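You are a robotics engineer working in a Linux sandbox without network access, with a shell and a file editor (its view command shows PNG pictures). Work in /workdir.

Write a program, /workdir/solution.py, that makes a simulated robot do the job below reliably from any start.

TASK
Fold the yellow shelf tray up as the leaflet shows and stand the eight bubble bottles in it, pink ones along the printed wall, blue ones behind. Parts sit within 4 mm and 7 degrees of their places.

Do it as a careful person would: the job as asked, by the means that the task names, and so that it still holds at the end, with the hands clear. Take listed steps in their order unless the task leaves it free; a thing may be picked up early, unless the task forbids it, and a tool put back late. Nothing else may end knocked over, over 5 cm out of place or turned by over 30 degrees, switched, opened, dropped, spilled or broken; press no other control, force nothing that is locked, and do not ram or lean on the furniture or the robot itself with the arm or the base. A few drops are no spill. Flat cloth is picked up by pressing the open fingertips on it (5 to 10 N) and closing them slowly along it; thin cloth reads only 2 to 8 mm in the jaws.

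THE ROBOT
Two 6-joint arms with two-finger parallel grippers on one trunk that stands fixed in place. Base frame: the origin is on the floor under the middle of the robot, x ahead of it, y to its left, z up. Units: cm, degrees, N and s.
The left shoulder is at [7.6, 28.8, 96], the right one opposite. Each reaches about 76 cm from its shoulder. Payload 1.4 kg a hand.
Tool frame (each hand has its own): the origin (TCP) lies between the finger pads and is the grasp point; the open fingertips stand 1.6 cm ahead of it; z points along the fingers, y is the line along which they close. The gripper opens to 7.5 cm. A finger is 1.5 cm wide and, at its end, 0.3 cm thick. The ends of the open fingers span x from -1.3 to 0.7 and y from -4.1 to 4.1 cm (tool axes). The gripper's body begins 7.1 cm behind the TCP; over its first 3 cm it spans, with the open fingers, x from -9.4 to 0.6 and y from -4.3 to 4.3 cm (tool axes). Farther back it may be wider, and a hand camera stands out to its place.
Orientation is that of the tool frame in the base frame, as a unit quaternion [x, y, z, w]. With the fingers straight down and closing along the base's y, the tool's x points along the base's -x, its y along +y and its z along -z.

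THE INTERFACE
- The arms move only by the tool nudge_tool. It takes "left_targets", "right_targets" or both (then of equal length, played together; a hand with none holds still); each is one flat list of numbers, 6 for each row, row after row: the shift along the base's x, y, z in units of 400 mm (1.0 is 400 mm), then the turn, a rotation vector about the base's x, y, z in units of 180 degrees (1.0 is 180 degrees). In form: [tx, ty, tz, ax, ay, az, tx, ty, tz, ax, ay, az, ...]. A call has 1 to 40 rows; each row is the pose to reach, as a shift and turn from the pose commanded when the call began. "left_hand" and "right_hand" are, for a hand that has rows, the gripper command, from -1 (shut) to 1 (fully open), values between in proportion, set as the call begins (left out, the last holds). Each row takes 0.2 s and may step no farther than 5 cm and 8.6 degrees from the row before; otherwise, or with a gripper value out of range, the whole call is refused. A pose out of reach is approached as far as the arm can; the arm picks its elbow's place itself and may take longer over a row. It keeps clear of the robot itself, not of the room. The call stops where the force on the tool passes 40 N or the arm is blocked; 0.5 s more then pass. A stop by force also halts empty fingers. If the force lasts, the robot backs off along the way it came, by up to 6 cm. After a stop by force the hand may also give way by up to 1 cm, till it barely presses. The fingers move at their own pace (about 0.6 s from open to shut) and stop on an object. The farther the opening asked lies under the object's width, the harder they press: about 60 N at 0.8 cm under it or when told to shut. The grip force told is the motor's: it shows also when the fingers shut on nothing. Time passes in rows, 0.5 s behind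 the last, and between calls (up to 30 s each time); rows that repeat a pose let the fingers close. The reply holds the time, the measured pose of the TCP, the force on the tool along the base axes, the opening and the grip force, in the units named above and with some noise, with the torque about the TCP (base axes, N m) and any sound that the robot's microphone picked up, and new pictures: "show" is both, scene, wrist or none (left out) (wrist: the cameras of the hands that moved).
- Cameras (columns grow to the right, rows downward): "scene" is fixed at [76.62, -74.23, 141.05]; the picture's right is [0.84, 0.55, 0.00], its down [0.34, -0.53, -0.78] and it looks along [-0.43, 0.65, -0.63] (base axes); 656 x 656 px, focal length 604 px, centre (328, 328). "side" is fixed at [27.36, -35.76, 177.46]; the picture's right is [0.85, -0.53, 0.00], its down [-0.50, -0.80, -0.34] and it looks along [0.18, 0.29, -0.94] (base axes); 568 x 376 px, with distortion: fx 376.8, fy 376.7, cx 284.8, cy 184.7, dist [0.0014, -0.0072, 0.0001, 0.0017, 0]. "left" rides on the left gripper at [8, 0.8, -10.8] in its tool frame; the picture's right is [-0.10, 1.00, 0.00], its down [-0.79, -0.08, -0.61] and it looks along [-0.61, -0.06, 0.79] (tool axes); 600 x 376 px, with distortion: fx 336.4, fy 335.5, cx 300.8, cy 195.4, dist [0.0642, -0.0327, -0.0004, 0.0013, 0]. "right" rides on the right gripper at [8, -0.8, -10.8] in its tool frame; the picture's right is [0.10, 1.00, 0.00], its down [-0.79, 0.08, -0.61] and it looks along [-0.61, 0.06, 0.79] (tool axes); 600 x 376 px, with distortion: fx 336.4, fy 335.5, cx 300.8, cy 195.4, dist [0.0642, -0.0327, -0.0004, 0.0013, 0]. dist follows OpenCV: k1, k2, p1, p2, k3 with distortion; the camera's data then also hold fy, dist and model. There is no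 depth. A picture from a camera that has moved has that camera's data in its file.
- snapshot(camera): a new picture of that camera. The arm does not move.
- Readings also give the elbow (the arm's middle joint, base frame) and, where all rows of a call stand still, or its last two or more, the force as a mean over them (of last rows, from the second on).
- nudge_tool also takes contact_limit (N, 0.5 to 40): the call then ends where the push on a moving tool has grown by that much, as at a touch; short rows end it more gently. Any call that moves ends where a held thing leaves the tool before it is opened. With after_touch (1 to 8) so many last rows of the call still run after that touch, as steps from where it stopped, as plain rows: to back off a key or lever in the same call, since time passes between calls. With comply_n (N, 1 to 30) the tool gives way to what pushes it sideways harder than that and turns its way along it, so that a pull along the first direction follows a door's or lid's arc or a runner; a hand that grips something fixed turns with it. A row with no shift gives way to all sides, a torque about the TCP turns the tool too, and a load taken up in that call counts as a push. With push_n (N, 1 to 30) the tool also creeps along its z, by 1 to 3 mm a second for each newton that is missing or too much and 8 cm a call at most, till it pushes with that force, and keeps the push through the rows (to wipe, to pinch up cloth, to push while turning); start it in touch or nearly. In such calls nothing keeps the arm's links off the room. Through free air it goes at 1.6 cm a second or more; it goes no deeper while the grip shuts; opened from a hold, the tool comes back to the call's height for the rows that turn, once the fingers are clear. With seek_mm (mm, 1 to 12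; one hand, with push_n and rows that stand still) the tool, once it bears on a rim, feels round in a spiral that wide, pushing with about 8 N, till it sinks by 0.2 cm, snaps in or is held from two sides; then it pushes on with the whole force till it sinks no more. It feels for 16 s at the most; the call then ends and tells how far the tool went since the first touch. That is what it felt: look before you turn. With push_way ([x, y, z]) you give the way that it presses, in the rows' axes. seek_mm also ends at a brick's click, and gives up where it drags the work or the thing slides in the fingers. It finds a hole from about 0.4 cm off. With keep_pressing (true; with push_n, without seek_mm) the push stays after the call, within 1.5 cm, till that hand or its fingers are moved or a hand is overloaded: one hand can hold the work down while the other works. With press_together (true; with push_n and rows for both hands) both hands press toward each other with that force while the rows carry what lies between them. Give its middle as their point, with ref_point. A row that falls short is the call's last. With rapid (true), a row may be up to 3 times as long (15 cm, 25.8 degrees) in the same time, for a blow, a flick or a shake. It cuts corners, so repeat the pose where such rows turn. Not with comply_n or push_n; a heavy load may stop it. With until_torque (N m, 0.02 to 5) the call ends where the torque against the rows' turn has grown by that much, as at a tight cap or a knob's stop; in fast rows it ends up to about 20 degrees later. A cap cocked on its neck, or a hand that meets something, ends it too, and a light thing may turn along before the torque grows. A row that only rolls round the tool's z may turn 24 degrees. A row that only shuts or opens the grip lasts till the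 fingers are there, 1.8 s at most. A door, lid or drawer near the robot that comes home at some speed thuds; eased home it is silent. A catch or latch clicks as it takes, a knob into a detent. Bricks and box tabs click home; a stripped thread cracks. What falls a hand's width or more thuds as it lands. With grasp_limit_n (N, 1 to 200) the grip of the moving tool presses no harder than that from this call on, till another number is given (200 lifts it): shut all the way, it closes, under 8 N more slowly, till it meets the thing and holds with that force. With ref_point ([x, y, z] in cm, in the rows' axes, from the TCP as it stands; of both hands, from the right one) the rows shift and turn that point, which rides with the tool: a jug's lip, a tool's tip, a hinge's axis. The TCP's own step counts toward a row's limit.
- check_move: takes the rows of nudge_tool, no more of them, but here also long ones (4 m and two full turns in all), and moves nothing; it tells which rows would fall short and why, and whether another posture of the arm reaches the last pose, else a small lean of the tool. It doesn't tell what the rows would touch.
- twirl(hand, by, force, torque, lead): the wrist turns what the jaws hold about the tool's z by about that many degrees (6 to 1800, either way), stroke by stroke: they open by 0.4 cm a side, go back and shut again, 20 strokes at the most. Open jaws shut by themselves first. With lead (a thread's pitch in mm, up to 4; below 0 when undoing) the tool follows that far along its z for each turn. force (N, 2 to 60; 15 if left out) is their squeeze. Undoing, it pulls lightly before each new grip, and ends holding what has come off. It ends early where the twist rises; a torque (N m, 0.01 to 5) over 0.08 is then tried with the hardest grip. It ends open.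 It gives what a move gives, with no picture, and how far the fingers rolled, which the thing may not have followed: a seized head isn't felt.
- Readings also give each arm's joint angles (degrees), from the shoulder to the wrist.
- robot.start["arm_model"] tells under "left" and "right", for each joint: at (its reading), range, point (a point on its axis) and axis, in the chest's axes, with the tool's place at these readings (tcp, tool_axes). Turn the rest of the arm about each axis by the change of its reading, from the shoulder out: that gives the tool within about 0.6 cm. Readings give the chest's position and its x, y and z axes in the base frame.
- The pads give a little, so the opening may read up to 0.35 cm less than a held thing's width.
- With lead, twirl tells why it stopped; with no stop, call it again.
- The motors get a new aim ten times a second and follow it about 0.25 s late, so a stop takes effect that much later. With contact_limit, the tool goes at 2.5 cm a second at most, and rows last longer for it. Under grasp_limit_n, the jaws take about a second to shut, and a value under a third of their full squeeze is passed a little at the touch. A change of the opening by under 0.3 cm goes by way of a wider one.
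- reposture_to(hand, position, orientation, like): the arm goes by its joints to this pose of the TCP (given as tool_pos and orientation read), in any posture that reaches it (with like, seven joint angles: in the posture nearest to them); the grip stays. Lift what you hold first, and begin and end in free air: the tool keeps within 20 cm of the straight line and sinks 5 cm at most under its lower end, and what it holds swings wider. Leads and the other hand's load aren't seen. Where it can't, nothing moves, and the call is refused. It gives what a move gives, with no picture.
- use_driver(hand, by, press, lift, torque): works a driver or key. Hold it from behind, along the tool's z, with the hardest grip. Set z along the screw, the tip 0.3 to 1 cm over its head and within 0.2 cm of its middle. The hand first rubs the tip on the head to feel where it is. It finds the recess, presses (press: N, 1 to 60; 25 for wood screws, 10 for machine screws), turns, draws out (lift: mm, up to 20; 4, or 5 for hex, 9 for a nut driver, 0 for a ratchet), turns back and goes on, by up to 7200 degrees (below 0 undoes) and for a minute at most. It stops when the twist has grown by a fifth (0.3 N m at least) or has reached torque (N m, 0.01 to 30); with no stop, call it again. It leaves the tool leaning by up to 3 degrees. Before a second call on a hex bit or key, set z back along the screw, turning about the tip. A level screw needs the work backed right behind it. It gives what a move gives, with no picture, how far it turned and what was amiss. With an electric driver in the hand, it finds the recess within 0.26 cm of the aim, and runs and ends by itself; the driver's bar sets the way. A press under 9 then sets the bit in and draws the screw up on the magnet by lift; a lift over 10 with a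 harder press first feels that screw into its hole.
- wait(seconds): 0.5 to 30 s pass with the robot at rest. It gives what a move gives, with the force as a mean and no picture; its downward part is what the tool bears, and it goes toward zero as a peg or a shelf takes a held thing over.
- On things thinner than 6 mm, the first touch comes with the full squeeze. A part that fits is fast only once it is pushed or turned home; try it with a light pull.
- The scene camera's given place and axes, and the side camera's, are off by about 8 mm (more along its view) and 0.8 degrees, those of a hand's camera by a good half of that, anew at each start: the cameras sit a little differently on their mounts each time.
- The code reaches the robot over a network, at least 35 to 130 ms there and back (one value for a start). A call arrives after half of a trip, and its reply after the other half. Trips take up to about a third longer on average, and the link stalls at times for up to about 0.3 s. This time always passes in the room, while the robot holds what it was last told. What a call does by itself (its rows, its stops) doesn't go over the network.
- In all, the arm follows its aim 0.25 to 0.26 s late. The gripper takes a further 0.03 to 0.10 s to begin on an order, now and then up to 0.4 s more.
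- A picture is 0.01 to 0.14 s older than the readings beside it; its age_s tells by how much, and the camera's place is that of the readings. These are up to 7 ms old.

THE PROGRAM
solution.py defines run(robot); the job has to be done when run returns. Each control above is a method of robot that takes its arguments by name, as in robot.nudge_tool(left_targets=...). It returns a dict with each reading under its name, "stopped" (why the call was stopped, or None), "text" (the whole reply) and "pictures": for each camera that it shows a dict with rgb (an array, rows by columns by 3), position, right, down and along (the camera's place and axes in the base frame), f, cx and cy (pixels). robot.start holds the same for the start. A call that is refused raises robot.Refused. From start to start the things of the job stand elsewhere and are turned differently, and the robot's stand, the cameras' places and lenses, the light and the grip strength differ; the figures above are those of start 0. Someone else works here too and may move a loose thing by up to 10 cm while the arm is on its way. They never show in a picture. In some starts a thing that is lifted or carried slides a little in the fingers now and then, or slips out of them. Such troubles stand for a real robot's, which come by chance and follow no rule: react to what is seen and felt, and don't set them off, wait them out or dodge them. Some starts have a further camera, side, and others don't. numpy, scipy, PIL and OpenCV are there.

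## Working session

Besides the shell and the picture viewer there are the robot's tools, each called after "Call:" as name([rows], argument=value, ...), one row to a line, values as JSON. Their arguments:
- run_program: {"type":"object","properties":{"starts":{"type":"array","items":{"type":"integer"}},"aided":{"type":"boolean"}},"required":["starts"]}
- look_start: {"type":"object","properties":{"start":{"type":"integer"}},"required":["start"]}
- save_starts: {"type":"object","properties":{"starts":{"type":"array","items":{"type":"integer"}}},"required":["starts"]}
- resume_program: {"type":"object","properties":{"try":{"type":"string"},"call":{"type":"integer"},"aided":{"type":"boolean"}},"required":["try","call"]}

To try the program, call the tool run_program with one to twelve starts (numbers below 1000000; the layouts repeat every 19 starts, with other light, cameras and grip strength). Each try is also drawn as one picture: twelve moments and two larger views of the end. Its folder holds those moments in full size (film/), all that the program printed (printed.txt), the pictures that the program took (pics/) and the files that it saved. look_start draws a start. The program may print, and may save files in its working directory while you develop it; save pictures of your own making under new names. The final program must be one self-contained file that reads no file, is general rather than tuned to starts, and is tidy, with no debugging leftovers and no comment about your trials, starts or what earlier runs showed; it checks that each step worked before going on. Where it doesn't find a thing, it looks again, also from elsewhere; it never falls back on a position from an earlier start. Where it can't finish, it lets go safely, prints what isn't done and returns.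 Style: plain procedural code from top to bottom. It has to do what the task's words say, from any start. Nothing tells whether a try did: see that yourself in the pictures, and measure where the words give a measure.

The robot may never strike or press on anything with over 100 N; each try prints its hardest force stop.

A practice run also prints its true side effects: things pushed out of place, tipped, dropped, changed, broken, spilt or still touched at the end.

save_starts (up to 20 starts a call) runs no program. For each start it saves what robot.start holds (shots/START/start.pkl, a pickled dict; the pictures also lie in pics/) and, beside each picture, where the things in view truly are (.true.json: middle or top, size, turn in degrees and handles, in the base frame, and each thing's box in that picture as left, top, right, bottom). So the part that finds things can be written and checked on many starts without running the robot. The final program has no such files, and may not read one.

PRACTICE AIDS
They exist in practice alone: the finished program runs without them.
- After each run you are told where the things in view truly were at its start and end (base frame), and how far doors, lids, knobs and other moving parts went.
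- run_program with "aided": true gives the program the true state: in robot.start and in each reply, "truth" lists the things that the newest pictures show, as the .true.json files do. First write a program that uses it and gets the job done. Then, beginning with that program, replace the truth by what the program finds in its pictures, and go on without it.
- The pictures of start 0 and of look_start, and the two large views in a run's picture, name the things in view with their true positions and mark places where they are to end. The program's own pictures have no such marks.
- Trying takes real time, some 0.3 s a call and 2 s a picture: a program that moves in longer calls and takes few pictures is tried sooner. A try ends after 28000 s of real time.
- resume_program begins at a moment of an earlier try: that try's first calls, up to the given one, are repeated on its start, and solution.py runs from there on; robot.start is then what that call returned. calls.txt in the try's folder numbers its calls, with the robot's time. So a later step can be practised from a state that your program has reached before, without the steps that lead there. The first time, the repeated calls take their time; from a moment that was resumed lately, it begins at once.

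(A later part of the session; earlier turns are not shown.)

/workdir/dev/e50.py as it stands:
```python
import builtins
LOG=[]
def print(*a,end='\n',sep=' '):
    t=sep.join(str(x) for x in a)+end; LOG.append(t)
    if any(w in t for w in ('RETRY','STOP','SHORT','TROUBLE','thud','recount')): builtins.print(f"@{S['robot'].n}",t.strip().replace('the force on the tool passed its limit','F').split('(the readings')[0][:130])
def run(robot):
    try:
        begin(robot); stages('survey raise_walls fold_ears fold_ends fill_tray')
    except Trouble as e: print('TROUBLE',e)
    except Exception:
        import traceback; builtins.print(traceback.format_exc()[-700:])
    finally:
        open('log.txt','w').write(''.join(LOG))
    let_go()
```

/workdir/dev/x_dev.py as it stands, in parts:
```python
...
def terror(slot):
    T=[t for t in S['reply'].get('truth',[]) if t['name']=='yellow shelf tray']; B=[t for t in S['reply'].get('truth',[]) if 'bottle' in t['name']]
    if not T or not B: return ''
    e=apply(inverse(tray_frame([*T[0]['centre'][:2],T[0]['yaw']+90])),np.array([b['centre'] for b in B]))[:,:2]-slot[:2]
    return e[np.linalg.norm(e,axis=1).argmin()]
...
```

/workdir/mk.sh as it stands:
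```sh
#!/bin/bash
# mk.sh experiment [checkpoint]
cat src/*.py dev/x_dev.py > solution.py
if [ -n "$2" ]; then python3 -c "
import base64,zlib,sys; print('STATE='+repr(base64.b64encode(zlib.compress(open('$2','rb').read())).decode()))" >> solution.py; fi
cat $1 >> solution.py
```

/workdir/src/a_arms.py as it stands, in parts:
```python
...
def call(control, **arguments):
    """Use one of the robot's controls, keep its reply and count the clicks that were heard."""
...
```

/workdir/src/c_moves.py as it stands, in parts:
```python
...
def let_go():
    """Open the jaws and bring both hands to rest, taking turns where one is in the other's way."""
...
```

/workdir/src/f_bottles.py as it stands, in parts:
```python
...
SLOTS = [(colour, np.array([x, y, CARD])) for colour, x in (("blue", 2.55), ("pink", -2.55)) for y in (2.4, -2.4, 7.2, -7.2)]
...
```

Call:
run_program(starts=[100,101,102,103,104,105,106,107,108,109])

```text
start 100: the program ran to its end; ended at 1766 s after 1080 calls; force stops 2, the hardest at 40 N; side effects: none; picture: runs/129_start100/film.png
truly, at the start (base frame, cm): yellow shelf tray middle [31.8, 4.7, 74.1], turned -99.0 degrees; small bubble bottle middle [20.5, 18.7, 79.9], turned 11.0 degrees; small bubble bottle middle [27.7, -31.1, 79.9], turned 19.0 degrees; small bubble bottle middle [42.5, 30.4, 79.9], turned 26.0 degrees; small bubble bottle middle [22.9, -41.5, 79.9], turned 67.0 degrees; small bubble bottle middle [35.6, -28.0, 79.9], turned -17.0 degrees; small bubble bottle middle [28.9, 32.7, 79.9], turned -12.0 degrees; small bubble bottle middle [50.2, -37.7, 79.9], turned 52.0 degrees; small bubble bottle middle [47.6, 39.1, 79.9], turned 43.0 degrees; yellow shelf tray left outer wall middle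 [33.8, 17.6, 74.1], turned to 0.0 degrees (shut 90.0, open 0.0); yellow shelf tray left front ear middle [26.0, 18.3, 74.1], turned to -0.0 degrees (shut 90.0, open 0.0); yellow shelf tray left wall top middle [34.2, 20.3, 74.1], turned to -0.0 degrees (shut 90.0, open 0.0); yellow shelf tray front wall middle [24.0, 5.9, 74.1], turned to -0.0 degrees (shut 90.0, open 0.0); yellow shelf tray left inner wall middle [34.6, 23.0, 74.1], turned to -0.0 degrees (shut 90.0, open 0.0); yellow shelf tray left back ear middle [41.4, 16.0, 74.1], turned to 0.0 degrees (shut 90.0, open 0.0); yellow shelf tray back wall middle [39.6, 3.5, 74.1], turned to -0.0 degrees (shut 90.0, open 0.0)
truly, at the end (base frame, cm): yellow shelf tray middle [40.1, 2.0, 74.1], turned -90.0 degrees; small bubble bottle middle [42.7, 9.3, 80.2], turned 10.0 degrees; small bubble bottle middle [42.7, -0.5, 80.2], turned 24.0 degrees; small bubble bottle middle [42.8, 4.3, 80.2], turned 24.0 degrees; small bubble bottle middle [42.5, -5.2, 80.2], turned 85.0 degrees; small bubble bottle middle [37.6, -0.5, 80.2], turned -24.0 degrees; small bubble bottle middle [37.6, 4.5, 80.2], turned -19.0 degrees; small bubble bottle middle [37.6, -5.3, 80.2], turned 63.0 degrees; small bubble bottle middle [37.6, 9.2, 80.2], turned 29.0 degrees; yellow shelf tray left wall top middle [40.0, 12.2, 79.0], turned to 92.9 degrees (shut 90.0, open 0.0); yellow shelf tray left front ear middle [36.8, 12.2, 76.5], turned to 89.4 degrees (shut 90.0, open 0.0); yellow shelf tray left outer wall middle [40.0, 12.5, 76.6], turned to 89.4 degrees (shut 90.0, open 0.0); yellow shelf tray left inner wall middle [40.0, 11.8, 76.6], turned to 86.3 degrees (shut 90.0, open 0.0); yellow shelf tray left back ear middle [43.3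, 12.2, 76.6], turned to 89.4 degrees (shut 90.0, open 0.0); yellow shelf tray right wall top middle [40.1, -8.3, 79.0], turned to 90.9 degrees (shut 90.0, open 0.0); yellow shelf tray right front ear middle [37.0, -8.3, 76.5], turned to 89.4 degrees (shut 90.0, open 0.0)
truly, parts that move: yellow shelf tray left outer wall turns from 90 (shut) to 0 (open) degrees: 0 at the start, 0 to 90.6 on the way, 89.4 at the end; yellow shelf tray left front ear turns from 90 (shut) to 0 (open) degrees: -0 at the start, -5.2 to 152.1 on the way, 89.4 at the end; yellow shelf tray left wall top turns from 90 (shut) to 0 (open) degrees: -0 at the start, -0 to 98.7 on the way, 92.9 at the end; yellow shelf tray front wall turns from 90 (shut) to 0 (open) degrees: -0 at the start, -0 to 144 on the way, 88.1 at the end; yellow shelf tray left inner wall turns from 90 (shut) to 0 (open) degrees: -0 at the start, -0 to 110.7 on the way, 86.3 at the end; yellow shelf tray left back ear turns from 90 (shut) to 0 (open) degrees: 0 at the start, -5.6 to 164.1 on the way, 89.4 at the end; yellow shelf tray back wall turns from 90 (shut) to 0 (open) degrees: -0 at the start, -0 to 144 on the way, 86.2 at the end; yellow shelf tray right inner wall turns from 90 (shut) to 0 (open) degrees: -0 at the start, -0 to 109.8 on the way, 88.2 at the end

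start 101: the program ran to its end; ended at 1524 s after 952 calls; force stops 0; side effects: none; picture: runs/129_start101/film.png
truly, at the start (base frame, cm): yellow shelf tray middle [41.6, -8.6, 74.1], turned -94.0 degrees; small bubble bottle middle [33.7, 24.2, 79.9], turned -27.0 degrees; small bubble bottle middle [31.3, -30.0, 79.9], turned 11.0 degrees; small bubble bottle middle [31.7, 32.2, 79.9], turned -132.0 degrees; small bubble bottle middle [32.2, -43.9, 79.9], turned -48.0 degrees; small bubble bottle middle [46.5, -34.3, 79.9], turned -44.0 degrees; small bubble bottle middle [56.8, 24.8, 79.9], turned 75.0 degrees; small bubble bottle middle [44.2, -43.7, 79.9], turned 5.0 degrees; small bubble bottle middle [43.2, 23.1, 79.9], turned 45.0 degrees; yellow shelf tray left front ear middle [34.8, 4.5, 74.1], turned to -0.0 degrees (shut 90.0, open 0.0); yellow shelf tray left wall top middle [42.8, 7.1, 74.1], turned to -0.0 degrees (shut 90.0, open 0.0); yellow shelf tray left inner wall middle [43.0, 9.8, 74.1], turned to -0.0 degrees (shut 90.0, open 0.0); yellow shelf tray left outer wall middle [42.6, 4.3, 74.1], turned to 0.0 degrees (shut 90.0, open 0.0); yellow shelf tray front wall middle [33.7, -8.0, 74.1], turned to -0.0 degrees (shut 90.0, open 0.0); yellow shelf tray left back ear middle [50.3, 3.3, 74.1], turned to 0.0 degrees (shut 90.0, open 0.0); yellow shelf tray right front ear middle [32.9, -20.6, 74.1], turned to 0.0 degrees (shut 90.0, open 0.0)
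truly, at the end (base frame, cm): yellow shelf tray middle [42.3, 1.8, 74.1], turned -91.0 degrees; small bubble bottle middle [44.9, 4.2, 80.2], turned -16.0 degrees; small bubble bottle middle [44.9, -5.3, 80.2], turned 12.0 degrees; small bubble bottle middle [45.0, 8.9, 80.2], turned -138.0 degrees; small bubble bottle middle [45.0, -0.7, 80.2], turned -18.0 degrees; small bubble bottle middle [39.8, -0.6, 80.2], turned -37.0 degrees; small bubble bottle middle [39.9, 4.2, 80.2], turned 79.0 degrees; small bubble bottle middle [39.7, -5.3, 80.2], turned 25.0 degrees; small bubble bottle middle [40.0, 9.0, 80.2], turned 55.0 degrees; yellow shelf tray left wall top middle [42.4, 12.0, 79.0], turned to 93.2 degrees (shut 90.0, open 0.0); yellow shelf tray left front ear middle [39.2, 12.0, 76.5], turned to 89.4 degrees (shut 90.0, open 0.0); yellow shelf tray left outer wall middle [42.4, 12.3, 76.6], turned to 89.4 degrees (shut 90.0, open 0.0); yellow shelf tray left inner wall middle [42.4, 11.6, 76.6], turned to 86.0 degrees (shut 90.0, open 0.0); yellow shelf tray left back ear middle [45.6, 12.0, 76.6], turned to 89.4 degrees (shut 90.0, open 0.0); yellow shelf tray right wall top middle [42.2, -8.4, 79.0], turned to 89.6 degrees (shut 90.0, open 0.0); yellow shelf tray right front ear middle [39.0, -8.4, 76.5], turned to 89.4 degrees (shut 90.0, open 0.0)
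truly, parts that move: yellow shelf tray left front ear turns from 90 (shut) to 0 (open) degrees: -0 at the start, -7.2 to 150.1 on the way, 89.4 at the end; yellow shelf tray left wall top turns from 90 (shut) to 0 (open) degrees: -0 at the start, -0 to 98.6 on the way, 93.2 at the end; yellow shelf tray left inner wall turns from 90 (shut) to 0 (open) degrees: -0 at the start, -0 to 109.3 on the way, 86 at the end; yellow shelf tray left outer wall turns from 90 (shut) to 0 (open) degrees: 0 at the start, 0 to 90.7 on the way, 89.4 at the end; yellow shelf tray front wall turns from 90 (shut) to 0 (open) degrees: -0 at the start, -0 to 144.7 on the way, 87.9 at the end; yellow shelf tray left back ear turns from 90 (shut) to 0 (open) degrees: 0 at the start, -10.6 to 166.8 on the way, 89.4 at the end; yellow shelf tray right front ear turns from 90 (shut) to 0 (open) degrees: 0 at the start, -18.5 to 149 on the way, 89.4 at the end; yellow shelf tray right inner wall turns from 90 (shut) to 0 (open) degrees: -0 at the start, -0 to 106.6 on the way, 89.6 at the end

start 102: the program ran to its end; ended at 1591 s after 963 calls; force stops 1, the hardest at 40 N; side effects: none; picture: runs/129_start102/film.png
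truly, at the start (base frame, cm): yellow shelf tray middle [37.9, 13.0, 74.1], turned -66.0 degrees; small bubble bottle middle [26.8, 35.5, 79.9], turned 19.0 degrees; small bubble bottle middle [32.6, -17.4, 79.9], turned -2.0 degrees; small bubble bottle middle [34.9, 52.3, 79.9], turned 23.0 degrees; small bubble bottle middle [28.8, -27.5, 79.9], turned 76.0 degrees; small bubble bottle middle [45.3, -17.2, 79.9], turned -61.0 degrees; small bubble bottle middle [29.7, 42.5, 79.9], turned -13.0 degrees; small bubble bottle middle [49.4, -33.4, 79.9], turned 26.0 degrees; small bubble bottle middle [46.8, 42.5, 79.9], turned -63.0 degrees; yellow shelf tray left back ear middle [39.9, 27.6, 74.1], turned to 0.0 degrees (shut 90.0, open 0.0); yellow shelf tray left outer wall middle [32.6, 24.8, 74.1], turned to 0.0 degrees (shut 90.0, open 0.0); yellow shelf tray left wall top middle [31.5, 27.4, 74.1], turned to -0.0 degrees (shut 90.0, open 0.0); yellow shelf tray left inner wall middle [30.3, 29.9, 74.1], turned to -0.0 degrees (shut 90.0, open 0.0); yellow shelf tray left front ear middle [25.7, 21.3, 74.1], turned to -0.0 degrees (shut 90.0, open 0.0); yellow shelf tray back wall middle [45.1, 16.2, 74.1], turned to -0.0 degrees (shut 90.0, open 0.0); yellow shelf tray front wall middle [30.6, 9.8, 74.1], turned to -0.0 degrees (shut 90.0, open 0.0)
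truly, at the end (base frame, cm): yellow shelf tray middle [40.7, 2.1, 74.1], turned -90.0 degrees; small bubble bottle middle [43.5, 4.5, 80.2], turned 4.0 degrees; small bubble bottle middle [43.4, -0.3, 80.2], turned -24.0 degrees; small bubble bottle middle [43.2, 9.2, 80.2], turned -15.0 degrees; small bubble bottle middle [43.4, -5.0, 80.2], turned 71.0 degrees; small bubble bottle middle [38.2, -5.2, 80.2], turned -77.0 degrees; small bubble bottle middle [38.4, 4.5, 80.2], turned -41.0 degrees; small bubble bottle middle [38.2, -0.6, 80.2], turned 32.0 degrees; small bubble bottle middle [38.3, 9.3, 80.2], turned -81.0 degrees; yellow shelf tray left wall top middle [40.7, 12.3, 79.1], turned to 87.3 degrees (shut 90.0, open 0.0); yellow shelf tray left front ear middle [37.6, 12.3, 76.5], turned to 89.4 degrees (shut 90.0, open 0.0); yellow shelf tray left outer wall middle [40.7, 12.7, 76.6], turned to 89.4 degrees (shut 90.0, open 0.0); yellow shelf tray left inner wall middle [40.7, 11.9, 76.7], turned to 91.9 degrees (shut 90.0, open 0.0); yellow shelf tray left back ear middle [43.9, 12.3, 76.6], turned to 89.4 degrees (shut 90.0, open 0.0); yellow shelf tray right wall top middle [40.8, -8.1, 79.0], turned to 92.1 degrees (shut 90.0, open 0.0); yellow shelf tray right front ear middle [37.6, -8.1, 76.5], turned to 89.4 degrees (shut 90.0, open 0.0)
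truly, parts that move: yellow shelf tray left back ear turns from 90 (shut) to 0 (open) degrees: 0 at the start, -24.3 to 162.3 on the way, 89.4 at the end; yellow shelf tray left outer wall turns from 90 (shut) to 0 (open) degrees: 0 at the start, 0 to 90.6 on the way, 89.4 at the end; yellow shelf tray left wall top turns from 90 (shut) to 0 (open) degrees: -0 at the start, -0.1 to 98.8 on the way, 87.3 at the end; yellow shelf tray left inner wall turns from 90 (shut) to 0 (open) degrees: -0 at the start, -0 to 110.6 on the way, 91.9 at the end; yellow shelf tray left front ear turns from 90 (shut) to 0 (open) degrees: -0 at the start, -14.4 to 150.4 on the way, 89.4 at the end; yellow shelf tray back wall turns from 90 (shut) to 0 (open) degrees: -0 at the start, -0 to 146.9 on the way, 86.5 at the end; yellow shelf tray front wall turns from 90 (shut) to 0 (open) degrees: -0 at the start, -0 to 143.3 on the way, 89.1 at the end; yellow shelf tray right front ear turns from 90 (shut) to 0 (open) degrees: 0 at the start, -1.3 to 147.8 on the way, 89.4 at the end

start 103: the program ran to its end; ended at 1651 s after 1006 calls; force stops 1, the hardest at 40 N; side effects: none; picture: runs/129_start103/film.png
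truly, at the start (base frame, cm): yellow shelf tray middle [46.4, 6.6, 74.1], turned -59.0 degrees; small bubble bottle middle [33.0, 31.6, 79.9], turned 6.0 degrees; small bubble bottle middle [31.6, -22.3, 79.9], turned -3.0 degrees; small bubble bottle middle [38.5, 44.4, 79.9], turned 45.0 degrees; small bubble bottle middle [39.1, -37.4, 79.9], turned 22.0 degrees; small bubble bottle middle [50.3, -22.1, 79.9], turned -1.0 degrees; small bubble bottle middle [55.3, 23.5, 79.9], turned 30.0 degrees; small bubble bottle middle [48.8, -37.5, 79.9], turned 111.0 degrees; small bubble bottle middle [46.1, 32.1, 79.9], turned -146.0 degrees; yellow shelf tray left inner wall middle [36.7, 22.4, 74.1], turned to -0.0 degrees (shut 90.0, open 0.0); yellow shelf tray left wall top middle [38.1, 20.1, 74.1], turned to -0.0 degrees (shut 90.0, open 0.0); yellow shelf tray left back ear middle [46.4, 21.4, 74.1], turned to 0.0 degrees (shut 90.0, open 0.0); yellow shelf tray left outer wall middle [39.6, 17.7, 74.1], turned to 0.0 degrees (shut 90.0, open 0.0)
truly, at the end (base frame, cm): yellow shelf tray middle [40.9, 1.8, 74.1], turned -90.0 degrees; small bubble bottle middle [43.5, 4.3, 80.2], turned 1.0 degrees; small bubble bottle middle [43.5, -0.8, 80.2], turned -19.0 degrees; small bubble bottle middle [43.3, 9.0, 80.2], turned 20.0 degrees; small bubble bottle middle [43.6, -5.3, 80.2], turned 36.0 degrees; small bubble bottle middle [38.4, -5.5, 80.2], turned -10.0 degrees; small bubble bottle middle [38.3, 8.9, 80.2], turned 36.0 degrees; small bubble bottle middle [38.3, -0.8, 80.2], turned 122.0 degrees; small bubble bottle middle [38.4, 4.4, 80.2], turned -152.0 degrees; yellow shelf tray left wall top middle [40.8, 12.0, 79.0], turned to 93.2 degrees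 (shut 90.0, open 0.0); yellow shelf tray left front ear middle [37.7, 12.0, 76.5], turned to 89.4 degrees (shut 90.0, open 0.0); yellow shelf tray left outer wall middle [40.8, 12.3, 76.6], turned to 89.4 degrees (shut 90.0, open 0.0); yellow shelf tray left inner wall middle [40.8, 11.6, 76.6], turned to 86.0 degrees (shut 90.0, open 0.0); yellow shelf tray left back ear middle [44.1, 12.0, 76.6], turned to 89.4 degrees (shut 90.0, open 0.0); yellow shelf tray right wall top middle [40.9, -8.5, 79.0], turned to 91.3 degrees (shut 90.0, open 0.0); yellow shelf tray right front ear middle [37.7, -8.5, 76.5], turned to 89.4 degrees (shut 90.0, open 0.0)
truly, parts that move: yellow shelf tray left inner wall turns from 90 (shut) to 0 (open) degrees: -0 at the start, -0 to 111.2 on the way, 86 at the end; yellow shelf tray left wall top turns from 90 (shut) to 0 (open) degrees: -0 at the start, -0.1 to 98.5 on the way, 93.2 at the end; yellow shelf tray left back ear turns from 90 (shut) to 0 (open) degrees: 0 at the start, -24.3 to 146.2 on the way, 89.4 at the end; yellow shelf tray left outer wall turns from 90 (shut) to 0 (open) degrees: 0 at the start, 0 to 90.5 on the way, 89.4 at the end; yellow shelf tray left front ear turns from 90 (shut) to 0 (open) degrees: -0 at the start, -15.6 to 150.6 on the way, 89.4 at the end; yellow shelf tray right front ear turns from 90 (shut) to 0 (open) degrees: 0 at the start, -3.6 to 149.9 on the way, 89.4 at the end; yellow shelf tray front wall turns from 90 (shut) to 0 (open) degrees: -0 at the start, -0 to 143.8 on the way, 88.6 at the end; yellow shelf tray back wall turns from 90 (shut) to 0 (open) degrees: -0 at the start, -0 to 146.9 on the way, 86.4 at the end

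start 104: the program ran to its end; ended at 1474 s after 847 calls; force stops 0; side effects: none; picture: runs/129_start104/film.png
truly, at the start (base frame, cm): yellow shelf tray middle [48.9, 0.3, 74.1], turned -76.0 degrees; small bubble bottle middle [35.4, 29.1, 79.9], turned -3.0 degrees; small bubble bottle middle [41.8, -23.0, 79.9], turned 3.0 degrees; small bubble bottle middle [38.8, 36.5, 79.9], turned 11.0 degrees; small bubble bottle middle [40.8, -36.7, 79.9], turned 61.0 degrees; small bubble bottle middle [62.1, -27.0, 79.9], turned -52.0 degrees; small bubble bottle middle [60.6, 34.0, 79.9], turned -2.0 degrees; small bubble bottle middle [47.8, -36.8, 79.9], turned -11.0 degrees; small bubble bottle middle [62.8, 43.2, 79.9], turned -23.0 degrees; yellow shelf tray left front ear middle [38.3, 10.5, 74.1], turned to -0.0 degrees (shut 90.0, open 0.0); yellow shelf tray left inner wall middle [44.3, 18.3, 74.1], turned to -0.0 degrees (shut 90.0, open 0.0); yellow shelf tray left wall top middle [45.0, 15.6, 74.1], turned to -0.0 degrees (shut 90.0, open 0.0); yellow shelf tray left outer wall middle [45.7, 12.9, 74.1], turned to 0.0 degrees (shut 90.0, open 0.0); yellow shelf tray front wall middle [41.3, -1.7, 74.1], turned to -0.0 degrees (shut 90.0, open 0.0); yellow shelf tray left back ear middle [53.3, 14.4, 74.1], turned to 0.0 degrees (shut 90.0, open 0.0); yellow shelf tray back wall middle [56.6, 2.3, 74.1], turned to -0.0 degrees (shut 90.0, open 0.0)
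truly, at the end (base frame, cm): yellow shelf tray middle [41.7, 2.0, 74.1], turned -90.0 degrees; small bubble bottle middle [44.3, 4.5, 80.2], turned -2.0 degrees; small bubble bottle middle [44.2, -0.6, 80.2], turned -6.0 degrees; small bubble bottle middle [44.4, 9.2, 80.2], turned -1.0 degrees; small bubble bottle middle [44.3, -5.2, 80.2], turned 74.0 degrees; small bubble bottle middle [39.0, -0.6, 80.2], turned -53.0 degrees; small bubble bottle middle [39.2, 4.3, 80.2], turned -7.0 degrees; small bubble bottle middle [39.2, -5.4, 80.2], turned 0.0 degrees; small bubble bottle middle [39.2, 9.2, 80.2], turned -37.0 degrees; yellow shelf tray left wall top middle [41.7, 12.2, 79.0], turned to 91.5 degrees (shut 90.0, open 0.0); yellow shelf tray left front ear middle [38.6, 12.2, 76.5], turned to 89.4 degrees (shut 90.0, open 0.0); yellow shelf tray left outer wall middle [41.7, 12.5, 76.6], turned to 89.4 degrees (shut 90.0, open 0.0); yellow shelf tray left inner wall middle [41.7, 11.8, 76.6], turned to 87.7 degrees (shut 90.0, open 0.0); yellow shelf tray right wall top middle [41.7, -8.3, 79.0], turned to 92.2 degrees (shut 90.0, open 0.0); yellow shelf tray right front ear middle [38.6, -8.3, 76.5], turned to 89.4 degrees (shut 90.0, open 0.0); yellow shelf tray left back ear middle [44.9, 12.2, 76.5], turned to 89.4 degrees (shut 90.0, open 0.0)
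truly, parts that move: yellow shelf tray left front ear turns from 90 (shut) to 0 (open) degrees: -0 at the start, -17.5 to 147 on the way, 89.4 at the end; yellow shelf tray left inner wall turns from 90 (shut) to 0 (open) degrees: -0 at the start, -0 to 109.2 on the way, 87.7 at the end; yellow shelf tray left wall top turns from 90 (shut) to 0 (open) degrees: -0 at the start, -0.1 to 99.2 on the way, 91.5 at the end; yellow shelf tray left outer wall turns from 90 (shut) to 0 (open) degrees: 0 at the start, 0 to 90.6 on the way, 89.4 at the end; yellow shelf tray front wall turns from 90 (shut) to 0 (open) degrees: -0 at the start, -0 to 144.3 on the way, 89 at the end; yellow shelf tray left back ear turns from 90 (shut) to 0 (open) degrees: 0 at the start, -22.9 to 143.6 on the way, 89.4 at the end; yellow shelf tray back wall turns from 90 (shut) to 0 (open) degrees: -0 at the start, -0 to 146.4 on the way, 88.1 at the end; yellow shelf tray right front ear turns from 90 (shut) to 0 (open) degrees: 0 at the start, -6.2 to 146.6 on the way, 89.4 at the end

start 105: the program ran to its end; ended at 1641 s after 1008 calls; force stops 0; side effects: none; picture: runs/129_start105/film.png
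truly, at the start (base frame, cm): yellow shelf tray middle [49.1, 4.1, 74.1], turned -86.0 degrees; small bubble bottle middle [36.8, 25.4, 79.9], turned 18.0 degrees; small bubble bottle middle [41.9, -31.2, 79.9], turned 53.0 degrees; small bubble bottle middle [38.8, 34.8, 79.9], turned 44.0 degrees; small bubble bottle middle [36.4, -41.8, 79.9], turned -65.0 degrees; small bubble bottle middle [52.5, -32.3, 79.9], turned -9.0 degrees; small bubble bottle middle [55.2, 22.7, 79.9], turned 23.0 degrees; small bubble bottle middle [56.1, -44.7, 79.9], turned -21.0 degrees; small bubble bottle middle [61.7, 42.1, 79.9], turned -4.0 degrees; yellow shelf tray left front ear middle [40.4, 16.1, 74.1], turned to -0.0 degrees (shut 90.0, open 0.0); yellow shelf tray right front ear middle [42.3, -9.0, 74.1], turned to 0.0 degrees (shut 90.0, open 0.0); yellow shelf tray front wall middle [41.2, 3.5, 74.1], turned to -0.0 degrees (shut 90.0, open 0.0); yellow shelf tray left outer wall middle [48.1, 17.1, 74.1], turned to 0.0 degrees (shut 90.0, open 0.0); yellow shelf tray left wall top middle [47.9, 19.9, 74.1], turned to -0.0 degrees (shut 90.0, open 0.0); yellow shelf tray left inner wall middle [47.7, 22.6, 74.1], turned to -0.0 degrees (shut 90.0, open 0.0); yellow shelf tray right wall top middle [50.3, -11.6, 74.1], turned to -0.0 degrees (shut 90.0, open 0.0)
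truly, at the end (base frame, cm): yellow shelf tray middle [42.4, 1.3, 74.1], turned -90.0 degrees; small bubble bottle middle [44.8, 3.6, 80.2], turned 25.0 degrees; small bubble bottle middle [45.2, -1.2, 80.2], turned 56.0 degrees; small bubble bottle middle [44.8, 8.5, 80.2], turned 34.0 degrees; small bubble bottle middle [44.9, -6.0, 80.2], turned -44.0 degrees; small bubble bottle middle [40.0, -1.3, 80.2], turned -5.0 degrees; small bubble bottle middle [39.8, 3.9, 80.2], turned 29.0 degrees; small bubble bottle middle [39.7, -6.0, 80.2], turned -4.0 degrees; small bubble bottle middle [39.8, 8.3, 80.2], turned -19.0 degrees; yellow shelf tray left wall top middle [42.4, 11.5, 79.0], turned to 93.0 degrees (shut 90.0, open 0.0); yellow shelf tray left front ear middle [39.2, 11.5, 76.5], turned to 89.4 degrees (shut 90.0, open 0.0); yellow shelf tray left outer wall middle [42.4, 11.8, 76.6], turned to 89.4 degrees (shut 90.0, open 0.0); yellow shelf tray left inner wall middle [42.4, 11.1, 76.6], turned to 86.1 degrees (shut 90.0, open 0.0); yellow shelf tray left back ear middle [45.4, 11.5, 76.4], turned to 89.5 degrees (shut 90.0, open 0.0); yellow shelf tray right wall top middle [42.3, -9.0, 79.0], turned to 92.5 degrees (shut 90.0, open 0.0); yellow shelf tray right front ear middle [39.1, -8.9, 76.5], turned to 89.4 degrees (shut 90.0, open 0.0)
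truly, parts that move: yellow shelf tray left front ear turns from 90 (shut) to 0 (open) degrees: -0 at the start, -17.9 to 149.8 on the way, 89.4 at the end; yellow shelf tray right front ear turns from 90 (shut) to 0 (open) degrees: 0 at the start, -6.6 to 148 on the way, 89.4 at the end; yellow shelf tray front wall turns from 90 (shut) to 0 (open) degrees: -0 at the start, -0 to 144.5 on the way, 88.2 at the end; yellow shelf tray left outer wall turns from 90 (shut) to 0 (open) degrees: 0 at the start, 0 to 90.5 on the way, 89.4 at the end; yellow shelf tray left wall top turns from 90 (shut) to 0 (open) degrees: -0 at the start, -0.1 to 98.7 on the way, 93 at the end; yellow shelf tray left inner wall turns from 90 (shut) to 0 (open) degrees: -0 at the start, -0 to 112.5 on the way, 86.1 at the end; yellow shelf tray right wall top turns from 90 (shut) to 0 (open) degrees: -0 at the start, -0 to 98.6 on the way, 92.5 at the end; yellow shelf tray right inner wall turns from 90 (shut) to 0 (open) degrees: -0 at the start, -0 to 110.7 on the way, 86.7 at the end

start 106: the program ran to its end; ended at 1559 s after 921 calls; force stops 0; side effects: none; picture: runs/129_start106/film.png
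truly, at the start (base frame, cm): yellow shelf tray middle [43.7, -1.5, 74.1], turned -105.0 degrees; small bubble bottle middle [32.7, 19.4, 79.9], turned 21.0 degrees; small bubble bottle middle [32.0, -34.3, 79.9], turned -4.0 degrees; small bubble bottle middle [31.1, 29.7, 79.9], turned 30.0 degrees; small bubble bottle middle [37.9, -46.6, 79.9], turned 53.0 degrees; small bubble bottle middle [57.1, -29.0, 79.9], turned -21.0 degrees; small bubble bottle middle [41.6, 21.9, 79.9], turned 159.0 degrees; small bubble bottle middle [57.2, -39.9, 79.9], turned -14.0 degrees; small bubble bottle middle [44.8, 28.5, 79.9], turned 1.0 degrees; yellow shelf tray front wall middle [36.1, 0.5, 74.1], turned to -0.0 degrees (shut 90.0, open 0.0); yellow shelf tray left front ear middle [39.4, 12.6, 74.1], turned to -0.0 degrees (shut 90.0, open 0.0); yellow shelf tray right front ear middle [33.0, -11.7, 74.1], turned to 0.0 degrees (shut 90.0, open 0.0); yellow shelf tray left outer wall middle [47.0, 11.1, 74.1], turned to 0.0 degrees (shut 90.0, open 0.0); yellow shelf tray left wall top middle [47.7, 13.8, 74.1], turned to -0.0 degrees (shut 90.0, open 0.0); yellow shelf tray left inner wall middle [48.4, 16.4, 74.1], turned to -0.0 degrees (shut 90.0, open 0.0); yellow shelf tray right outer wall middle [40.4, -14.1, 74.1], turned to 0.0 degrees (shut 90.0, open 0.0)
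truly, at the end (base frame, cm): yellow shelf tray middle [41.2, 2.3, 74.1], turned -89.0 degrees; small bubble bottle middle [43.8, 9.5, 80.2], turned 43.0 degrees; small bubble bottle middle [43.9, 0.0, 80.2], turned 8.0 degrees; small bubble bottle middle [43.8, 4.9, 80.2], turned 31.0 degrees; small bubble bottle middle [44.0, -5.0, 80.2], turned 82.0 degrees; small bubble bottle middle [38.8, -0.2, 80.2], turned -20.0 degrees; small bubble bottle middle [38.5, 9.4, 80.2], turned 172.0 degrees; small bubble bottle middle [38.9, -4.8, 80.2], turned -1.0 degrees; small bubble bottle middle [38.8, 4.7, 80.2], turned 3.0 degrees; yellow shelf tray left wall top middle [41.0, 12.5, 79.0], turned to 91.4 degrees (shut 90.0, open 0.0); yellow shelf tray left front ear middle [37.9, 12.4, 76.5], turned to 89.4 degrees (shut 90.0, open 0.0); yellow shelf tray left outer wall middle [41.0, 12.8, 76.6], turned to 89.4 degrees (shut 90.0, open 0.0); yellow shelf tray left inner wall middle [41.0, 12.1, 76.6], turned to 87.8 degrees (shut 90.0, open 0.0); yellow shelf tray left back ear middle [44.2, 12.5, 76.6], turned to 89.4 degrees (shut 90.0, open 0.0); yellow shelf tray right wall top middle [41.3, -8.0, 79.0], turned to 90.1 degrees (shut 90.0, open 0.0); yellow shelf tray right front ear middle [38.2, -8.0, 76.5], turned to 89.4 degrees (shut 90.0, open 0.0)
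truly, parts that move: yellow shelf tray front wall turns from 90 (shut) to 0 (open) degrees: -0 at the start, -0 to 145 on the way, 88.7 at the end; yellow shelf tray left front ear turns from 90 (shut) to 0 (open) degrees: -0 at the start, -7.8 to 150 on the way, 89.4 at the end; yellow shelf tray right front ear turns from 90 (shut) to 0 (open) degrees: 0 at the start, -19.3 to 150.6 on the way, 89.4 at the end; yellow shelf tray left outer wall turns from 90 (shut) to 0 (open) degrees: 0 at the start, 0 to 90.6 on the way, 89.4 at the end; yellow shelf tray left wall top turns from 90 (shut) to 0 (open) degrees: -0 at the start, -0 to 98 on the way, 91.4 at the end; yellow shelf tray left inner wall turns from 90 (shut) to 0 (open) degrees: -0 at the start, -0 to 109.9 on the way, 87.8 at the end; yellow shelf tray right outer wall turns from 90 (shut) to 0 (open) degrees: 0 at the start, 0 to 90.5 on the way, 89.4 at the end; yellow shelf tray right inner wall turns from 90 (shut) to 0 (open) degrees: -0 at the start, -0 to 110.8 on the way, 89.1 at the end

start 107: the program ran to its end; ended at 1452 s after 891 calls; force stops 0; side effects: none; picture: runs/129_start107/film.png
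truly, at the start (base frame, cm): yellow shelf tray middle [41.3, 5.9, 74.1], turned -96.0 degrees; small bubble bottle middle [30.9, 36.8, 79.9], turned -14.0 degrees; small bubble bottle middle [32.9, -22.4, 79.9], turned -9.0 degrees; small bubble bottle middle [32.3, 43.9, 79.9], turned 5.0 degrees; small bubble bottle middle [36.4, -37.4, 79.9], turned 78.0 degrees; small bubble bottle middle [43.8, -26.0, 79.9], turned 88.0 degrees; small bubble bottle middle [38.5, 32.4, 79.9], turned 24.0 degrees; small bubble bottle middle [57.7, -31.5, 79.9], turned -5.0 degrees; small bubble bottle middle [56.7, 45.2, 79.9], turned 160.0 degrees; yellow shelf tray left front ear middle [35.0, 19.3, 74.1], turned to -0.0 degrees (shut 90.0, open 0.0); yellow shelf tray right front ear middle [32.2, -5.7, 74.1], turned to 0.0 degrees (shut 90.0, open 0.0); yellow shelf tray left outer wall middle [42.8, 18.9, 74.1], turned to 0.0 degrees (shut 90.0, open 0.0); yellow shelf tray right wall top middle [39.5, -9.8, 74.1], turned to -0.0 degrees (shut 90.0, open 0.0); yellow shelf tray right outer wall middle [39.8, -7.0, 74.1], turned to 0.0 degrees (shut 90.0, open 0.0); yellow shelf tray left wall top middle [43.1, 21.6, 74.1], turned to -0.0 degrees (shut 90.0, open 0.0); yellow shelf tray right inner wall middle [39.2, -12.5, 74.1], turned to -0.0 degrees (shut 90.0, open 0.0)
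truly, at the end (base frame, cm): yellow shelf tray middle [40.9, 1.5, 74.1], turned -90.0 degrees; small bubble bottle middle [43.5, 4.0, 80.2], turned -31.0 degrees; small bubble bottle middle [43.5, -5.7, 80.2], turned -24.0 degrees; small bubble bottle middle [43.5, 8.6, 80.2], turned -24.0 degrees; small bubble bottle middle [43.7, -0.9, 80.2], turned 92.0 degrees; small bubble bottle middle [38.4, -1.0, 80.2], turned 84.0 degrees; small bubble bottle middle [38.4, 3.9, 80.2], turned 18.0 degrees; small bubble bottle middle [38.4, -5.7, 80.2], turned -2.0 degrees; small bubble bottle middle [38.3, 8.8, 80.2], turned 142.0 degrees; yellow shelf tray left wall top middle [41.0, 11.7, 79.0], turned to 93.0 degrees (shut 90.0, open 0.0); yellow shelf tray left front ear middle [37.8, 11.7, 76.5], turned to 89.4 degrees (shut 90.0, open 0.0); yellow shelf tray left outer wall middle [41.0, 12.1, 76.6], turned to 89.4 degrees (shut 90.0, open 0.0); yellow shelf tray left inner wall middle [41.0, 11.4, 76.6], turned to 86.1 degrees (shut 90.0, open 0.0); yellow shelf tray right wall top middle [40.9, -8.7, 79.0], turned to 91.8 degrees (shut 90.0, open 0.0); yellow shelf tray left back ear middle [44.2, 11.7, 76.6], turned to 89.4 degrees (shut 90.0, open 0.0); yellow shelf tray right front ear middle [37.8, -8.7, 76.5], turned to 89.4 degrees (shut 90.0, open 0.0)
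truly, parts that move: yellow shelf tray left front ear turns from 90 (shut) to 0 (open) degrees: -0 at the start, -6.5 to 150.5 on the way, 89.4 at the end; yellow shelf tray right front ear turns from 90 (shut) to 0 (open) degrees: 0 at the start, -17.8 to 147.8 on the way, 89.4 at the end; yellow shelf tray left outer wall turns from 90 (shut) to 0 (open) degrees: 0 at the start, 0 to 90.5 on the way, 89.4 at the end; yellow shelf tray right wall top turns from 90 (shut) to 0 (open) degrees: -0 at the start, -0.1 to 98 on the way, 91.8 at the end; yellow shelf tray right outer wall turns from 90 (shut) to 0 (open) degrees: 0 at the start, 0 to 90.5 on the way, 89.4 at the end; yellow shelf tray left wall top turns from 90 (shut) to 0 (open) degrees: -0 at the start, -0 to 98.3 on the way, 93 at the end; yellow shelf tray right inner wall turns from 90 (shut) to 0 (open) degrees: -0 at the start, -0 to 107.3 on the way, 87.4 at the end; yellow shelf tray left inner wall turns from 90 (shut) to 0 (open) degrees: -0 at the start, -0 to 106.4 on the way, 86.1 at the end

start 108: the program ran to its end; ended at 1592 s after 994 calls; force stops 0; side effects: none; picture: runs/129_start108/film.png
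truly, at the start (base frame, cm): yellow shelf tray middle [36.8, 2.6, 74.1], turned -97.0 degrees; small bubble bottle middle [22.1, 28.5, 79.9], turned 174.0 degrees; small bubble bottle middle [23.3, -21.9, 79.9], turned 23.0 degrees; small bubble bottle middle [25.0, 42.1, 79.9], turned 6.0 degrees; small bubble bottle middle [24.1, -30.9, 79.9], turned 80.0 degrees; small bubble bottle middle [39.7, -32.1, 79.9], turned 12.0 degrees; small bubble bottle middle [44.0, 31.3, 79.9], turned 16.0 degrees; small bubble bottle middle [30.8, -37.1, 79.9], turned 7.0 degrees; small bubble bottle middle [30.7, 27.5, 79.9], turned 150.0 degrees; yellow shelf tray left front ear middle [30.6, 16.0, 74.1], turned to -0.0 degrees (shut 90.0, open 0.0); yellow shelf tray left outer wall middle [38.4, 15.5, 74.1], turned to 0.0 degrees (shut 90.0, open 0.0); yellow shelf tray left wall top middle [38.7, 18.2, 74.1], turned to -0.0 degrees (shut 90.0, open 0.0); yellow shelf tray front wall middle [28.9, 3.5, 74.1], turned to -0.0 degrees (shut 90.0, open 0.0); yellow shelf tray left inner wall middle [39.0, 21.0, 74.1], turned to -0.0 degrees (shut 90.0, open 0.0); yellow shelf tray right inner wall middle [34.6, -15.8, 74.1], turned to -0.0 degrees (shut 90.0, open 0.0); yellow shelf tray left back ear middle [46.0, 14.1, 74.1], turned to 0.0 degrees (shut 90.0, open 0.0)
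truly, at the end (base frame, cm): yellow shelf tray middle [39.7, 1.5, 74.1], turned -91.0 degrees; small bubble bottle middle [42.5, 3.9, 80.2], turned 177.0 degrees; small bubble bottle middle [42.3, -1.0, 80.2], turned 24.0 degrees; small bubble bottle middle [42.5, 8.5, 80.2], turned -28.0 degrees; small bubble bottle middle [42.3, -5.6, 80.2], turned 83.0 degrees; small bubble bottle middle [37.1, -1.0, 80.2], turned 16.0 degrees; small bubble bottle middle [37.2, 4.2, 80.2], turned 12.0 degrees; small bubble bottle middle [37.1, -5.6, 80.2], turned 23.0 degrees; small bubble bottle middle [37.3, 8.7, 80.2], turned 155.0 degrees; yellow shelf tray left wall top middle [39.8, 11.8, 79.0], turned to 92.4 degrees (shut 90.0, open 0.0); yellow shelf tray left front ear middle [36.6, 11.8, 76.5], turned to 89.4 degrees (shut 90.0, open 0.0); yellow shelf tray left outer wall middle [39.8, 12.1, 76.6], turned to 89.4 degrees (shut 90.0, open 0.0); yellow shelf tray left inner wall middle [39.8, 11.4, 76.6], turned to 86.8 degrees (shut 90.0, open 0.0); yellow shelf tray left back ear middle [43.0, 11.7, 76.5], turned to 89.4 degrees (shut 90.0, open 0.0); yellow shelf tray right wall top middle [39.6, -8.7, 79.0], turned to 90.3 degrees (shut 90.0, open 0.0); yellow shelf tray right front ear middle [36.4, -8.7, 76.5], turned to 89.4 degrees (shut 90.0, open 0.0)
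truly, parts that move: yellow shelf tray left front ear turns from 90 (shut) to 0 (open) degrees: -0 at the start, -3.3 to 151 on the way, 89.4 at the end; yellow shelf tray left outer wall turns from 90 (shut) to 0 (open) degrees: 0 at the start, 0 to 90.6 on the way, 89.4 at the end; yellow shelf tray left wall top turns from 90 (shut) to 0 (open) degrees: -0 at the start, -0 to 98.7 on the way, 92.4 at the end; yellow shelf tray front wall turns from 90 (shut) to 0 (open) degrees: -0 at the start, -0 to 143.7 on the way, 88.4 at the end; yellow shelf tray left inner wall turns from 90 (shut) to 0 (open) degrees: -0 at the start, -0 to 110.3 on the way, 86.8 at the end; yellow shelf tray right inner wall turns from 90 (shut) to 0 (open) degrees: -0 at the start, -0 to 110.2 on the way, 88.9 at the end; yellow shelf tray left back ear turns from 90 (shut) to 0 (open) degrees: 0 at the start, -9.2 to 165.5 on the way, 89.4 at the end; yellow shelf tray right wall top turns from 90 (shut) to 0 (open) degrees: -0 at the start, -0 to 95.4 on the way, 90.3 at the end

start 109: the program ran to its end; ended at 1521 s after 901 calls; force stops 0; side effects: none; picture: runs/129_start109/film.png
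truly, at the start (base frame, cm): yellow shelf tray middle [36.7, 7.4, 74.1], turned -78.0 degrees; small bubble bottle middle [33.3, 34.7, 79.9], turned 3.0 degrees; small bubble bottle middle [26.6, -20.0, 79.9], turned 32.0 degrees; small bubble bottle middle [27.5, 41.5, 79.9], turned 152.0 degrees; small bubble bottle middle [31.0, -33.0, 79.9], turned 67.0 degrees; small bubble bottle middle [34.7, -21.2, 79.9], turned -70.0 degrees; small bubble bottle middle [51.7, 29.9, 79.9], turned 14.0 degrees; small bubble bottle middle [49.3, -18.3, 79.9], turned -18.0 degrees; small bubble bottle middle [53.3, 49.0, 79.9], turned 21.0 degrees; yellow shelf tray right front ear middle [31.8, -6.5, 74.1], turned to 0.0 degrees (shut 90.0, open 0.0); yellow shelf tray front wall middle [29.0, 5.7, 74.1], turned to -0.0 degrees (shut 90.0, open 0.0); yellow shelf tray right outer wall middle [39.5, -5.3, 74.1], turned to 0.0 degrees (shut 90.0, open 0.0); yellow shelf tray right wall top middle [40.1, -8.0, 74.1], turned to -0.0 degrees (shut 90.0, open 0.0); yellow shelf tray right inner wall middle [40.7, -10.7, 74.1], turned to -0.0 degrees (shut 90.0, open 0.0); yellow shelf tray left wall top middle [33.3, 22.8, 74.1], turned to -0.0 degrees (shut 90.0, open 0.0); yellow shelf tray left outer wall middle [33.9, 20.1, 74.1], turned to 0.0 degrees (shut 90.0, open 0.0)
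truly, at the end (base frame, cm): yellow shelf tray middle [41.1, 1.8, 74.1], turned -90.0 degrees; small bubble bottle middle [43.9, 4.2, 80.2], turned -8.0 degrees; small bubble bottle middle [43.7, -5.4, 80.2], turned 6.0 degrees; small bubble bottle middle [43.8, 8.9, 80.2], turned 123.0 degrees; small bubble bottle middle [43.7, -0.8, 80.2], turned 75.0 degrees; small bubble bottle middle [38.5, -0.9, 80.2], turned -86.0 degrees; small bubble bottle middle [38.5, 4.3, 80.2], turned 13.0 degrees; small bubble bottle middle [38.6, -5.5, 80.2], turned -32.0 degrees; small bubble bottle middle [38.6, 8.9, 80.2], turned -2.0 degrees; yellow shelf tray left wall top middle [41.0, 12.0, 79.0], turned to 92.8 degrees (shut 90.0, open 0.0); yellow shelf tray left front ear middle [37.9, 12.0, 76.5], turned to 89.4 degrees (shut 90.0, open 0.0); yellow shelf tray left outer wall middle [41.0, 12.4, 76.6], turned to 89.4 degrees (shut 90.0, open 0.0); yellow shelf tray left inner wall middle [41.0, 11.7, 76.6], turned to 86.4 degrees (shut 90.0, open 0.0); yellow shelf tray right wall top middle [41.1, -8.4, 79.1], turned to 88.0 degrees (shut 90.0, open 0.0); yellow shelf tray left back ear middle [44.3, 12.0, 76.6], turned to 89.4 degrees (shut 90.0, open 0.0); yellow shelf tray right front ear middle [38.0, -8.4, 76.5], turned to 89.4 degrees (shut 90.0, open 0.0)
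truly, parts that move: yellow shelf tray right front ear turns from 90 (shut) to 0 (open) degrees: 0 at the start, -7 to 145.5 on the way, 89.4 at the end; yellow shelf tray front wall turns from 90 (shut) to 0 (open) degrees: -0 at the start, -0 to 144.6 on the way, 88.6 at the end; yellow shelf tray right outer wall turns from 90 (shut) to 0 (open) degrees: 0 at the start, 0 to 90.5 on the way, 89.4 at the end; yellow shelf tray right wall top turns from 90 (shut) to 0 (open) degrees: -0 at the start, -0 to 97.6 on the way, 88 at the end; yellow shelf tray right inner wall turns from 90 (shut) to 0 (open) degrees: -0 at the start, -0 to 110.3 on the way, 91.2 at the end; yellow shelf tray left wall top turns from 90 (shut) to 0 (open) degrees: -0 at the start, -0 to 98.5 on the way, 92.8 at the end; yellow shelf tray left outer wall turns from 90 (shut) to 0 (open) degrees: 0 at the start, 0 to 90.6 on the way, 89.4 at the end; yellow shelf tray left inner wall turns from 90 (shut) to 0 (open) degrees: -0 at the start, -0 to 112.2 on the way, 86.4 at the end
```

```bash
cd /workdir && cp solution.py good_v1.py && cat > dev/err.py <<'E'
import sys,numpy as np
# name  tray x y | left top x y | right top x y | 8 bottles x y
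for l in sys.stdin:
    if not l.strip(): continue
    n,*v=l.split(); v=np.array(v,float).reshape(-1,2); c,a,b,B=v[0],v[1],v[2],v[3:]
    Y=(a-b)/np.linalg.norm(a-b); X=np.array([Y[1],-Y[0]]); P=np.c_[(B-c)@X,(B-c)@Y]
    E=[p-min(([2.55 if i<4 else -2.55,y] for y in(-7.2,-2.4,2.4,7.2)),key=lambda s:np.linalg.norm(p-s)) for i,p in enumerate(P)]
    print(n,'worst mm',round(10*np.linalg.norm(E,axis=1).max(),1),'mean',(10*np.mean(E,0)).round(1))
E
python3 dev/err.py <<'E'
100 40.1 2.0 40.0 12.2 40.1 -8.3 42.7 9.3 42.7 -0.5 42.8 4.3 42.5 -5.2 37.6 -0.5 37.6 4.5 37.6 -5.3 37.6 9.2
101 42.3 1.8 42.4 12.0 42.2 -8.4 44.9 4.2 44.9 -5.3 45.0 8.9 45.0 -0.7 39.8 -0.6 39.9 4.2 39.7 -5.3 40.0 9.0
102 40.7 2.1 40.7 12.3 40.8 -8.1 43.5 4.5 43.4 -0.3 43.2 9.2 43.4 -5.0 38.2 -5.2 38.4 4.5 38.2 -0.6 38.3 9.3
103 40.9 1.8 40.8 12.0 40.9 -8.5 43.5 4.3 43.5 -0.8 43.3 9.0 43.6 -5.3 38.4 -5.5 38.3 8.9 38.3 -0.8 38.4 4.4
104 41.7 2.0 41.7 12.2 41.7 -8.3 44.3 4.5 44.2 -0.6 44.4 9.2 44.3 -5.2 39.0 -0.6 39.2 4.3 39.2 -5.4 39.2 9.2
105 42.4 1.3 42.4 11.5 42.3 -9.0 44.8 3.6 45.2 -1.2 44.8 8.5 44.9 -6.0 40.0 -1.3 39.8 3.9 39.7 -6.0 39.8 8.3
106 41.2 2.3 41.0 12.5 41.3 -8.0 43.8 9.5 43.9 0.0 43.8 4.9 44.0 -5.0 38.8 -0.2 38.5 9.4 38.9 -4.8 38.8 4.7
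107 40.9 1.5 41.0 11.7 40.9 -8.7 43.5 4.0 43.5 -5.7 43.5 8.6 43.7 -0.9 38.4 -1.0 38.4 3.9 38.4 -5.7 38.3 8.8
108 39.7 1.5 39.8 11.8 39.6 -8.7 42.5 3.9 42.3 -1.0 42.5 8.5 42.3 -5.6 37.1 -1.0 37.2 4.2 37.1 -5.6 37.3 8.7
109 41.1 1.8 41.0 12.0 41.1 -8.4 43.9 4.2 43.7 -5.4 43.8 8.9 43.7 -0.8 38.5 -0.9 38.5 4.3 38.6 -5.5 38.6 8.9
E
ls start0 start0/pics; grep -il "leaflet" -r start0 | head
```

```text
100 worst mm 2.0 mean [ 0.4 -0.3]
101 worst mm 1.9 mean [1. 0.]
102 worst mm 2.9 mean [ 1.2 -0.5]
103 worst mm 2.2 mean [ 0.1 -0.3]
104 worst mm 2.5 mean [ 0.2 -0.8]
105 worst mm 2.8 mean [-0.2 -0.8]
106 worst mm 2.0 mean [1.1 0.1]
107 worst mm 2.6 mean [0.6 0. ]
108 worst mm 2.8 mean [0.9 0.1]
109 worst mm 2.9 mean [ 0.6 -0.9]
start0:
pics

start0/pics:
000_left.json
000_left.png
000_right.json
000_right.png
000_scene.json
000_scene.png
000_side.json
000_side.png
```

View /workdir/runs/129_start100/film.png

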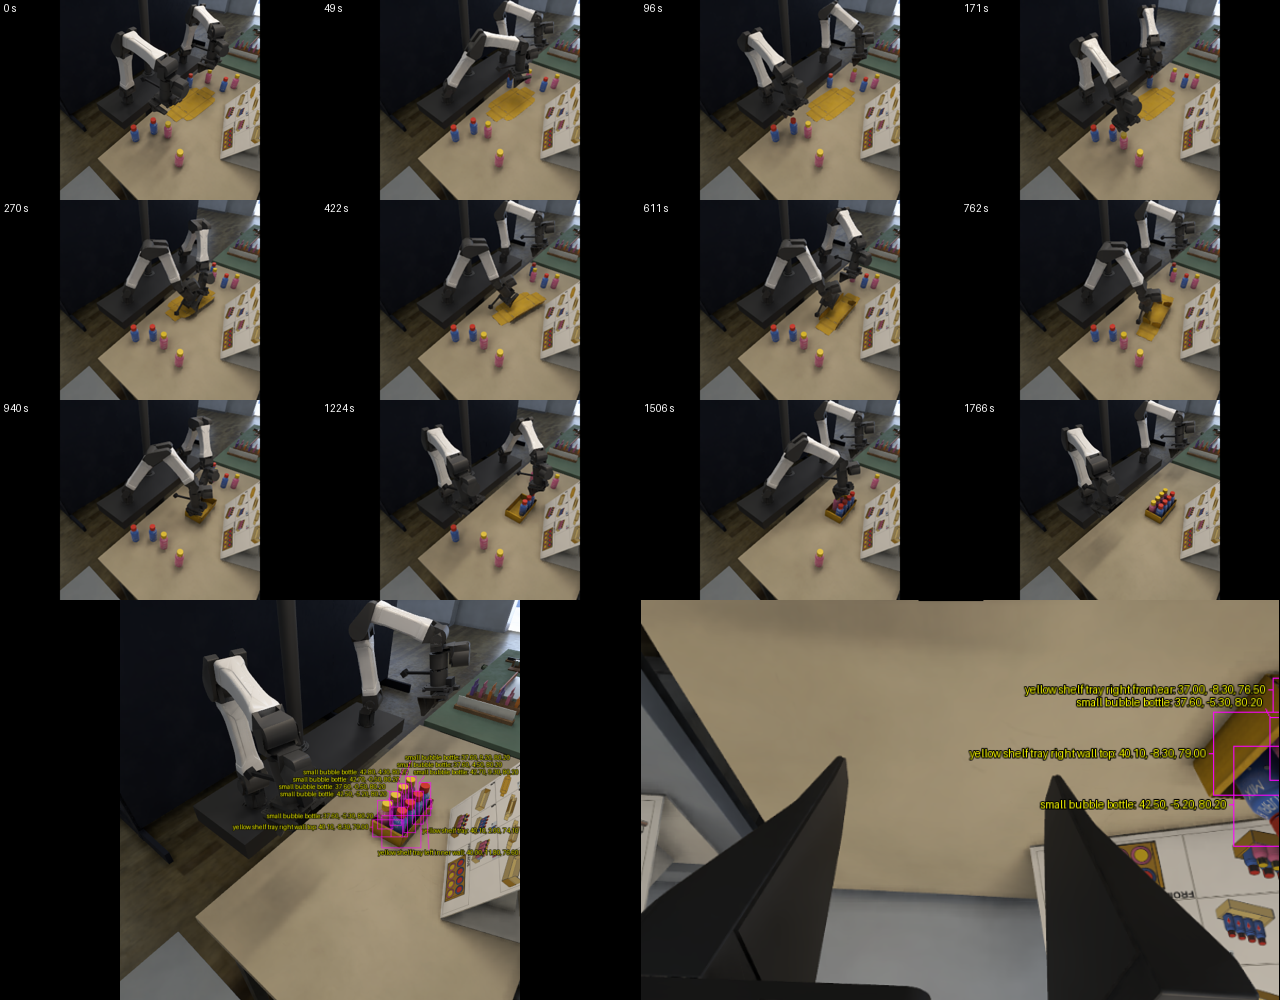

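```bash
cd /workdir && python3 - <<'E'
s=open('dev/e50.py').read()
s=s.replace("    let_go()\n","""    let_go()
    call('nudge_tool',left_targets=[0.]*6,show='scene')
    try: builtins.print('WORST',round(max(np.linalg.norm(terror(s)) for _,s in SLOTS),2))
    except Exception: pass
""")
s=s.replace("('RETRY','STOP','SHORT','TROUBLE','thud','recount')","('RETRY','SHORT','TROUBLE','thud','recount',' right ',' fallen')")
open('dev/e50.py','w').write(s)
E
./mk.sh dev/e50.py
```

```text
(no output)
```

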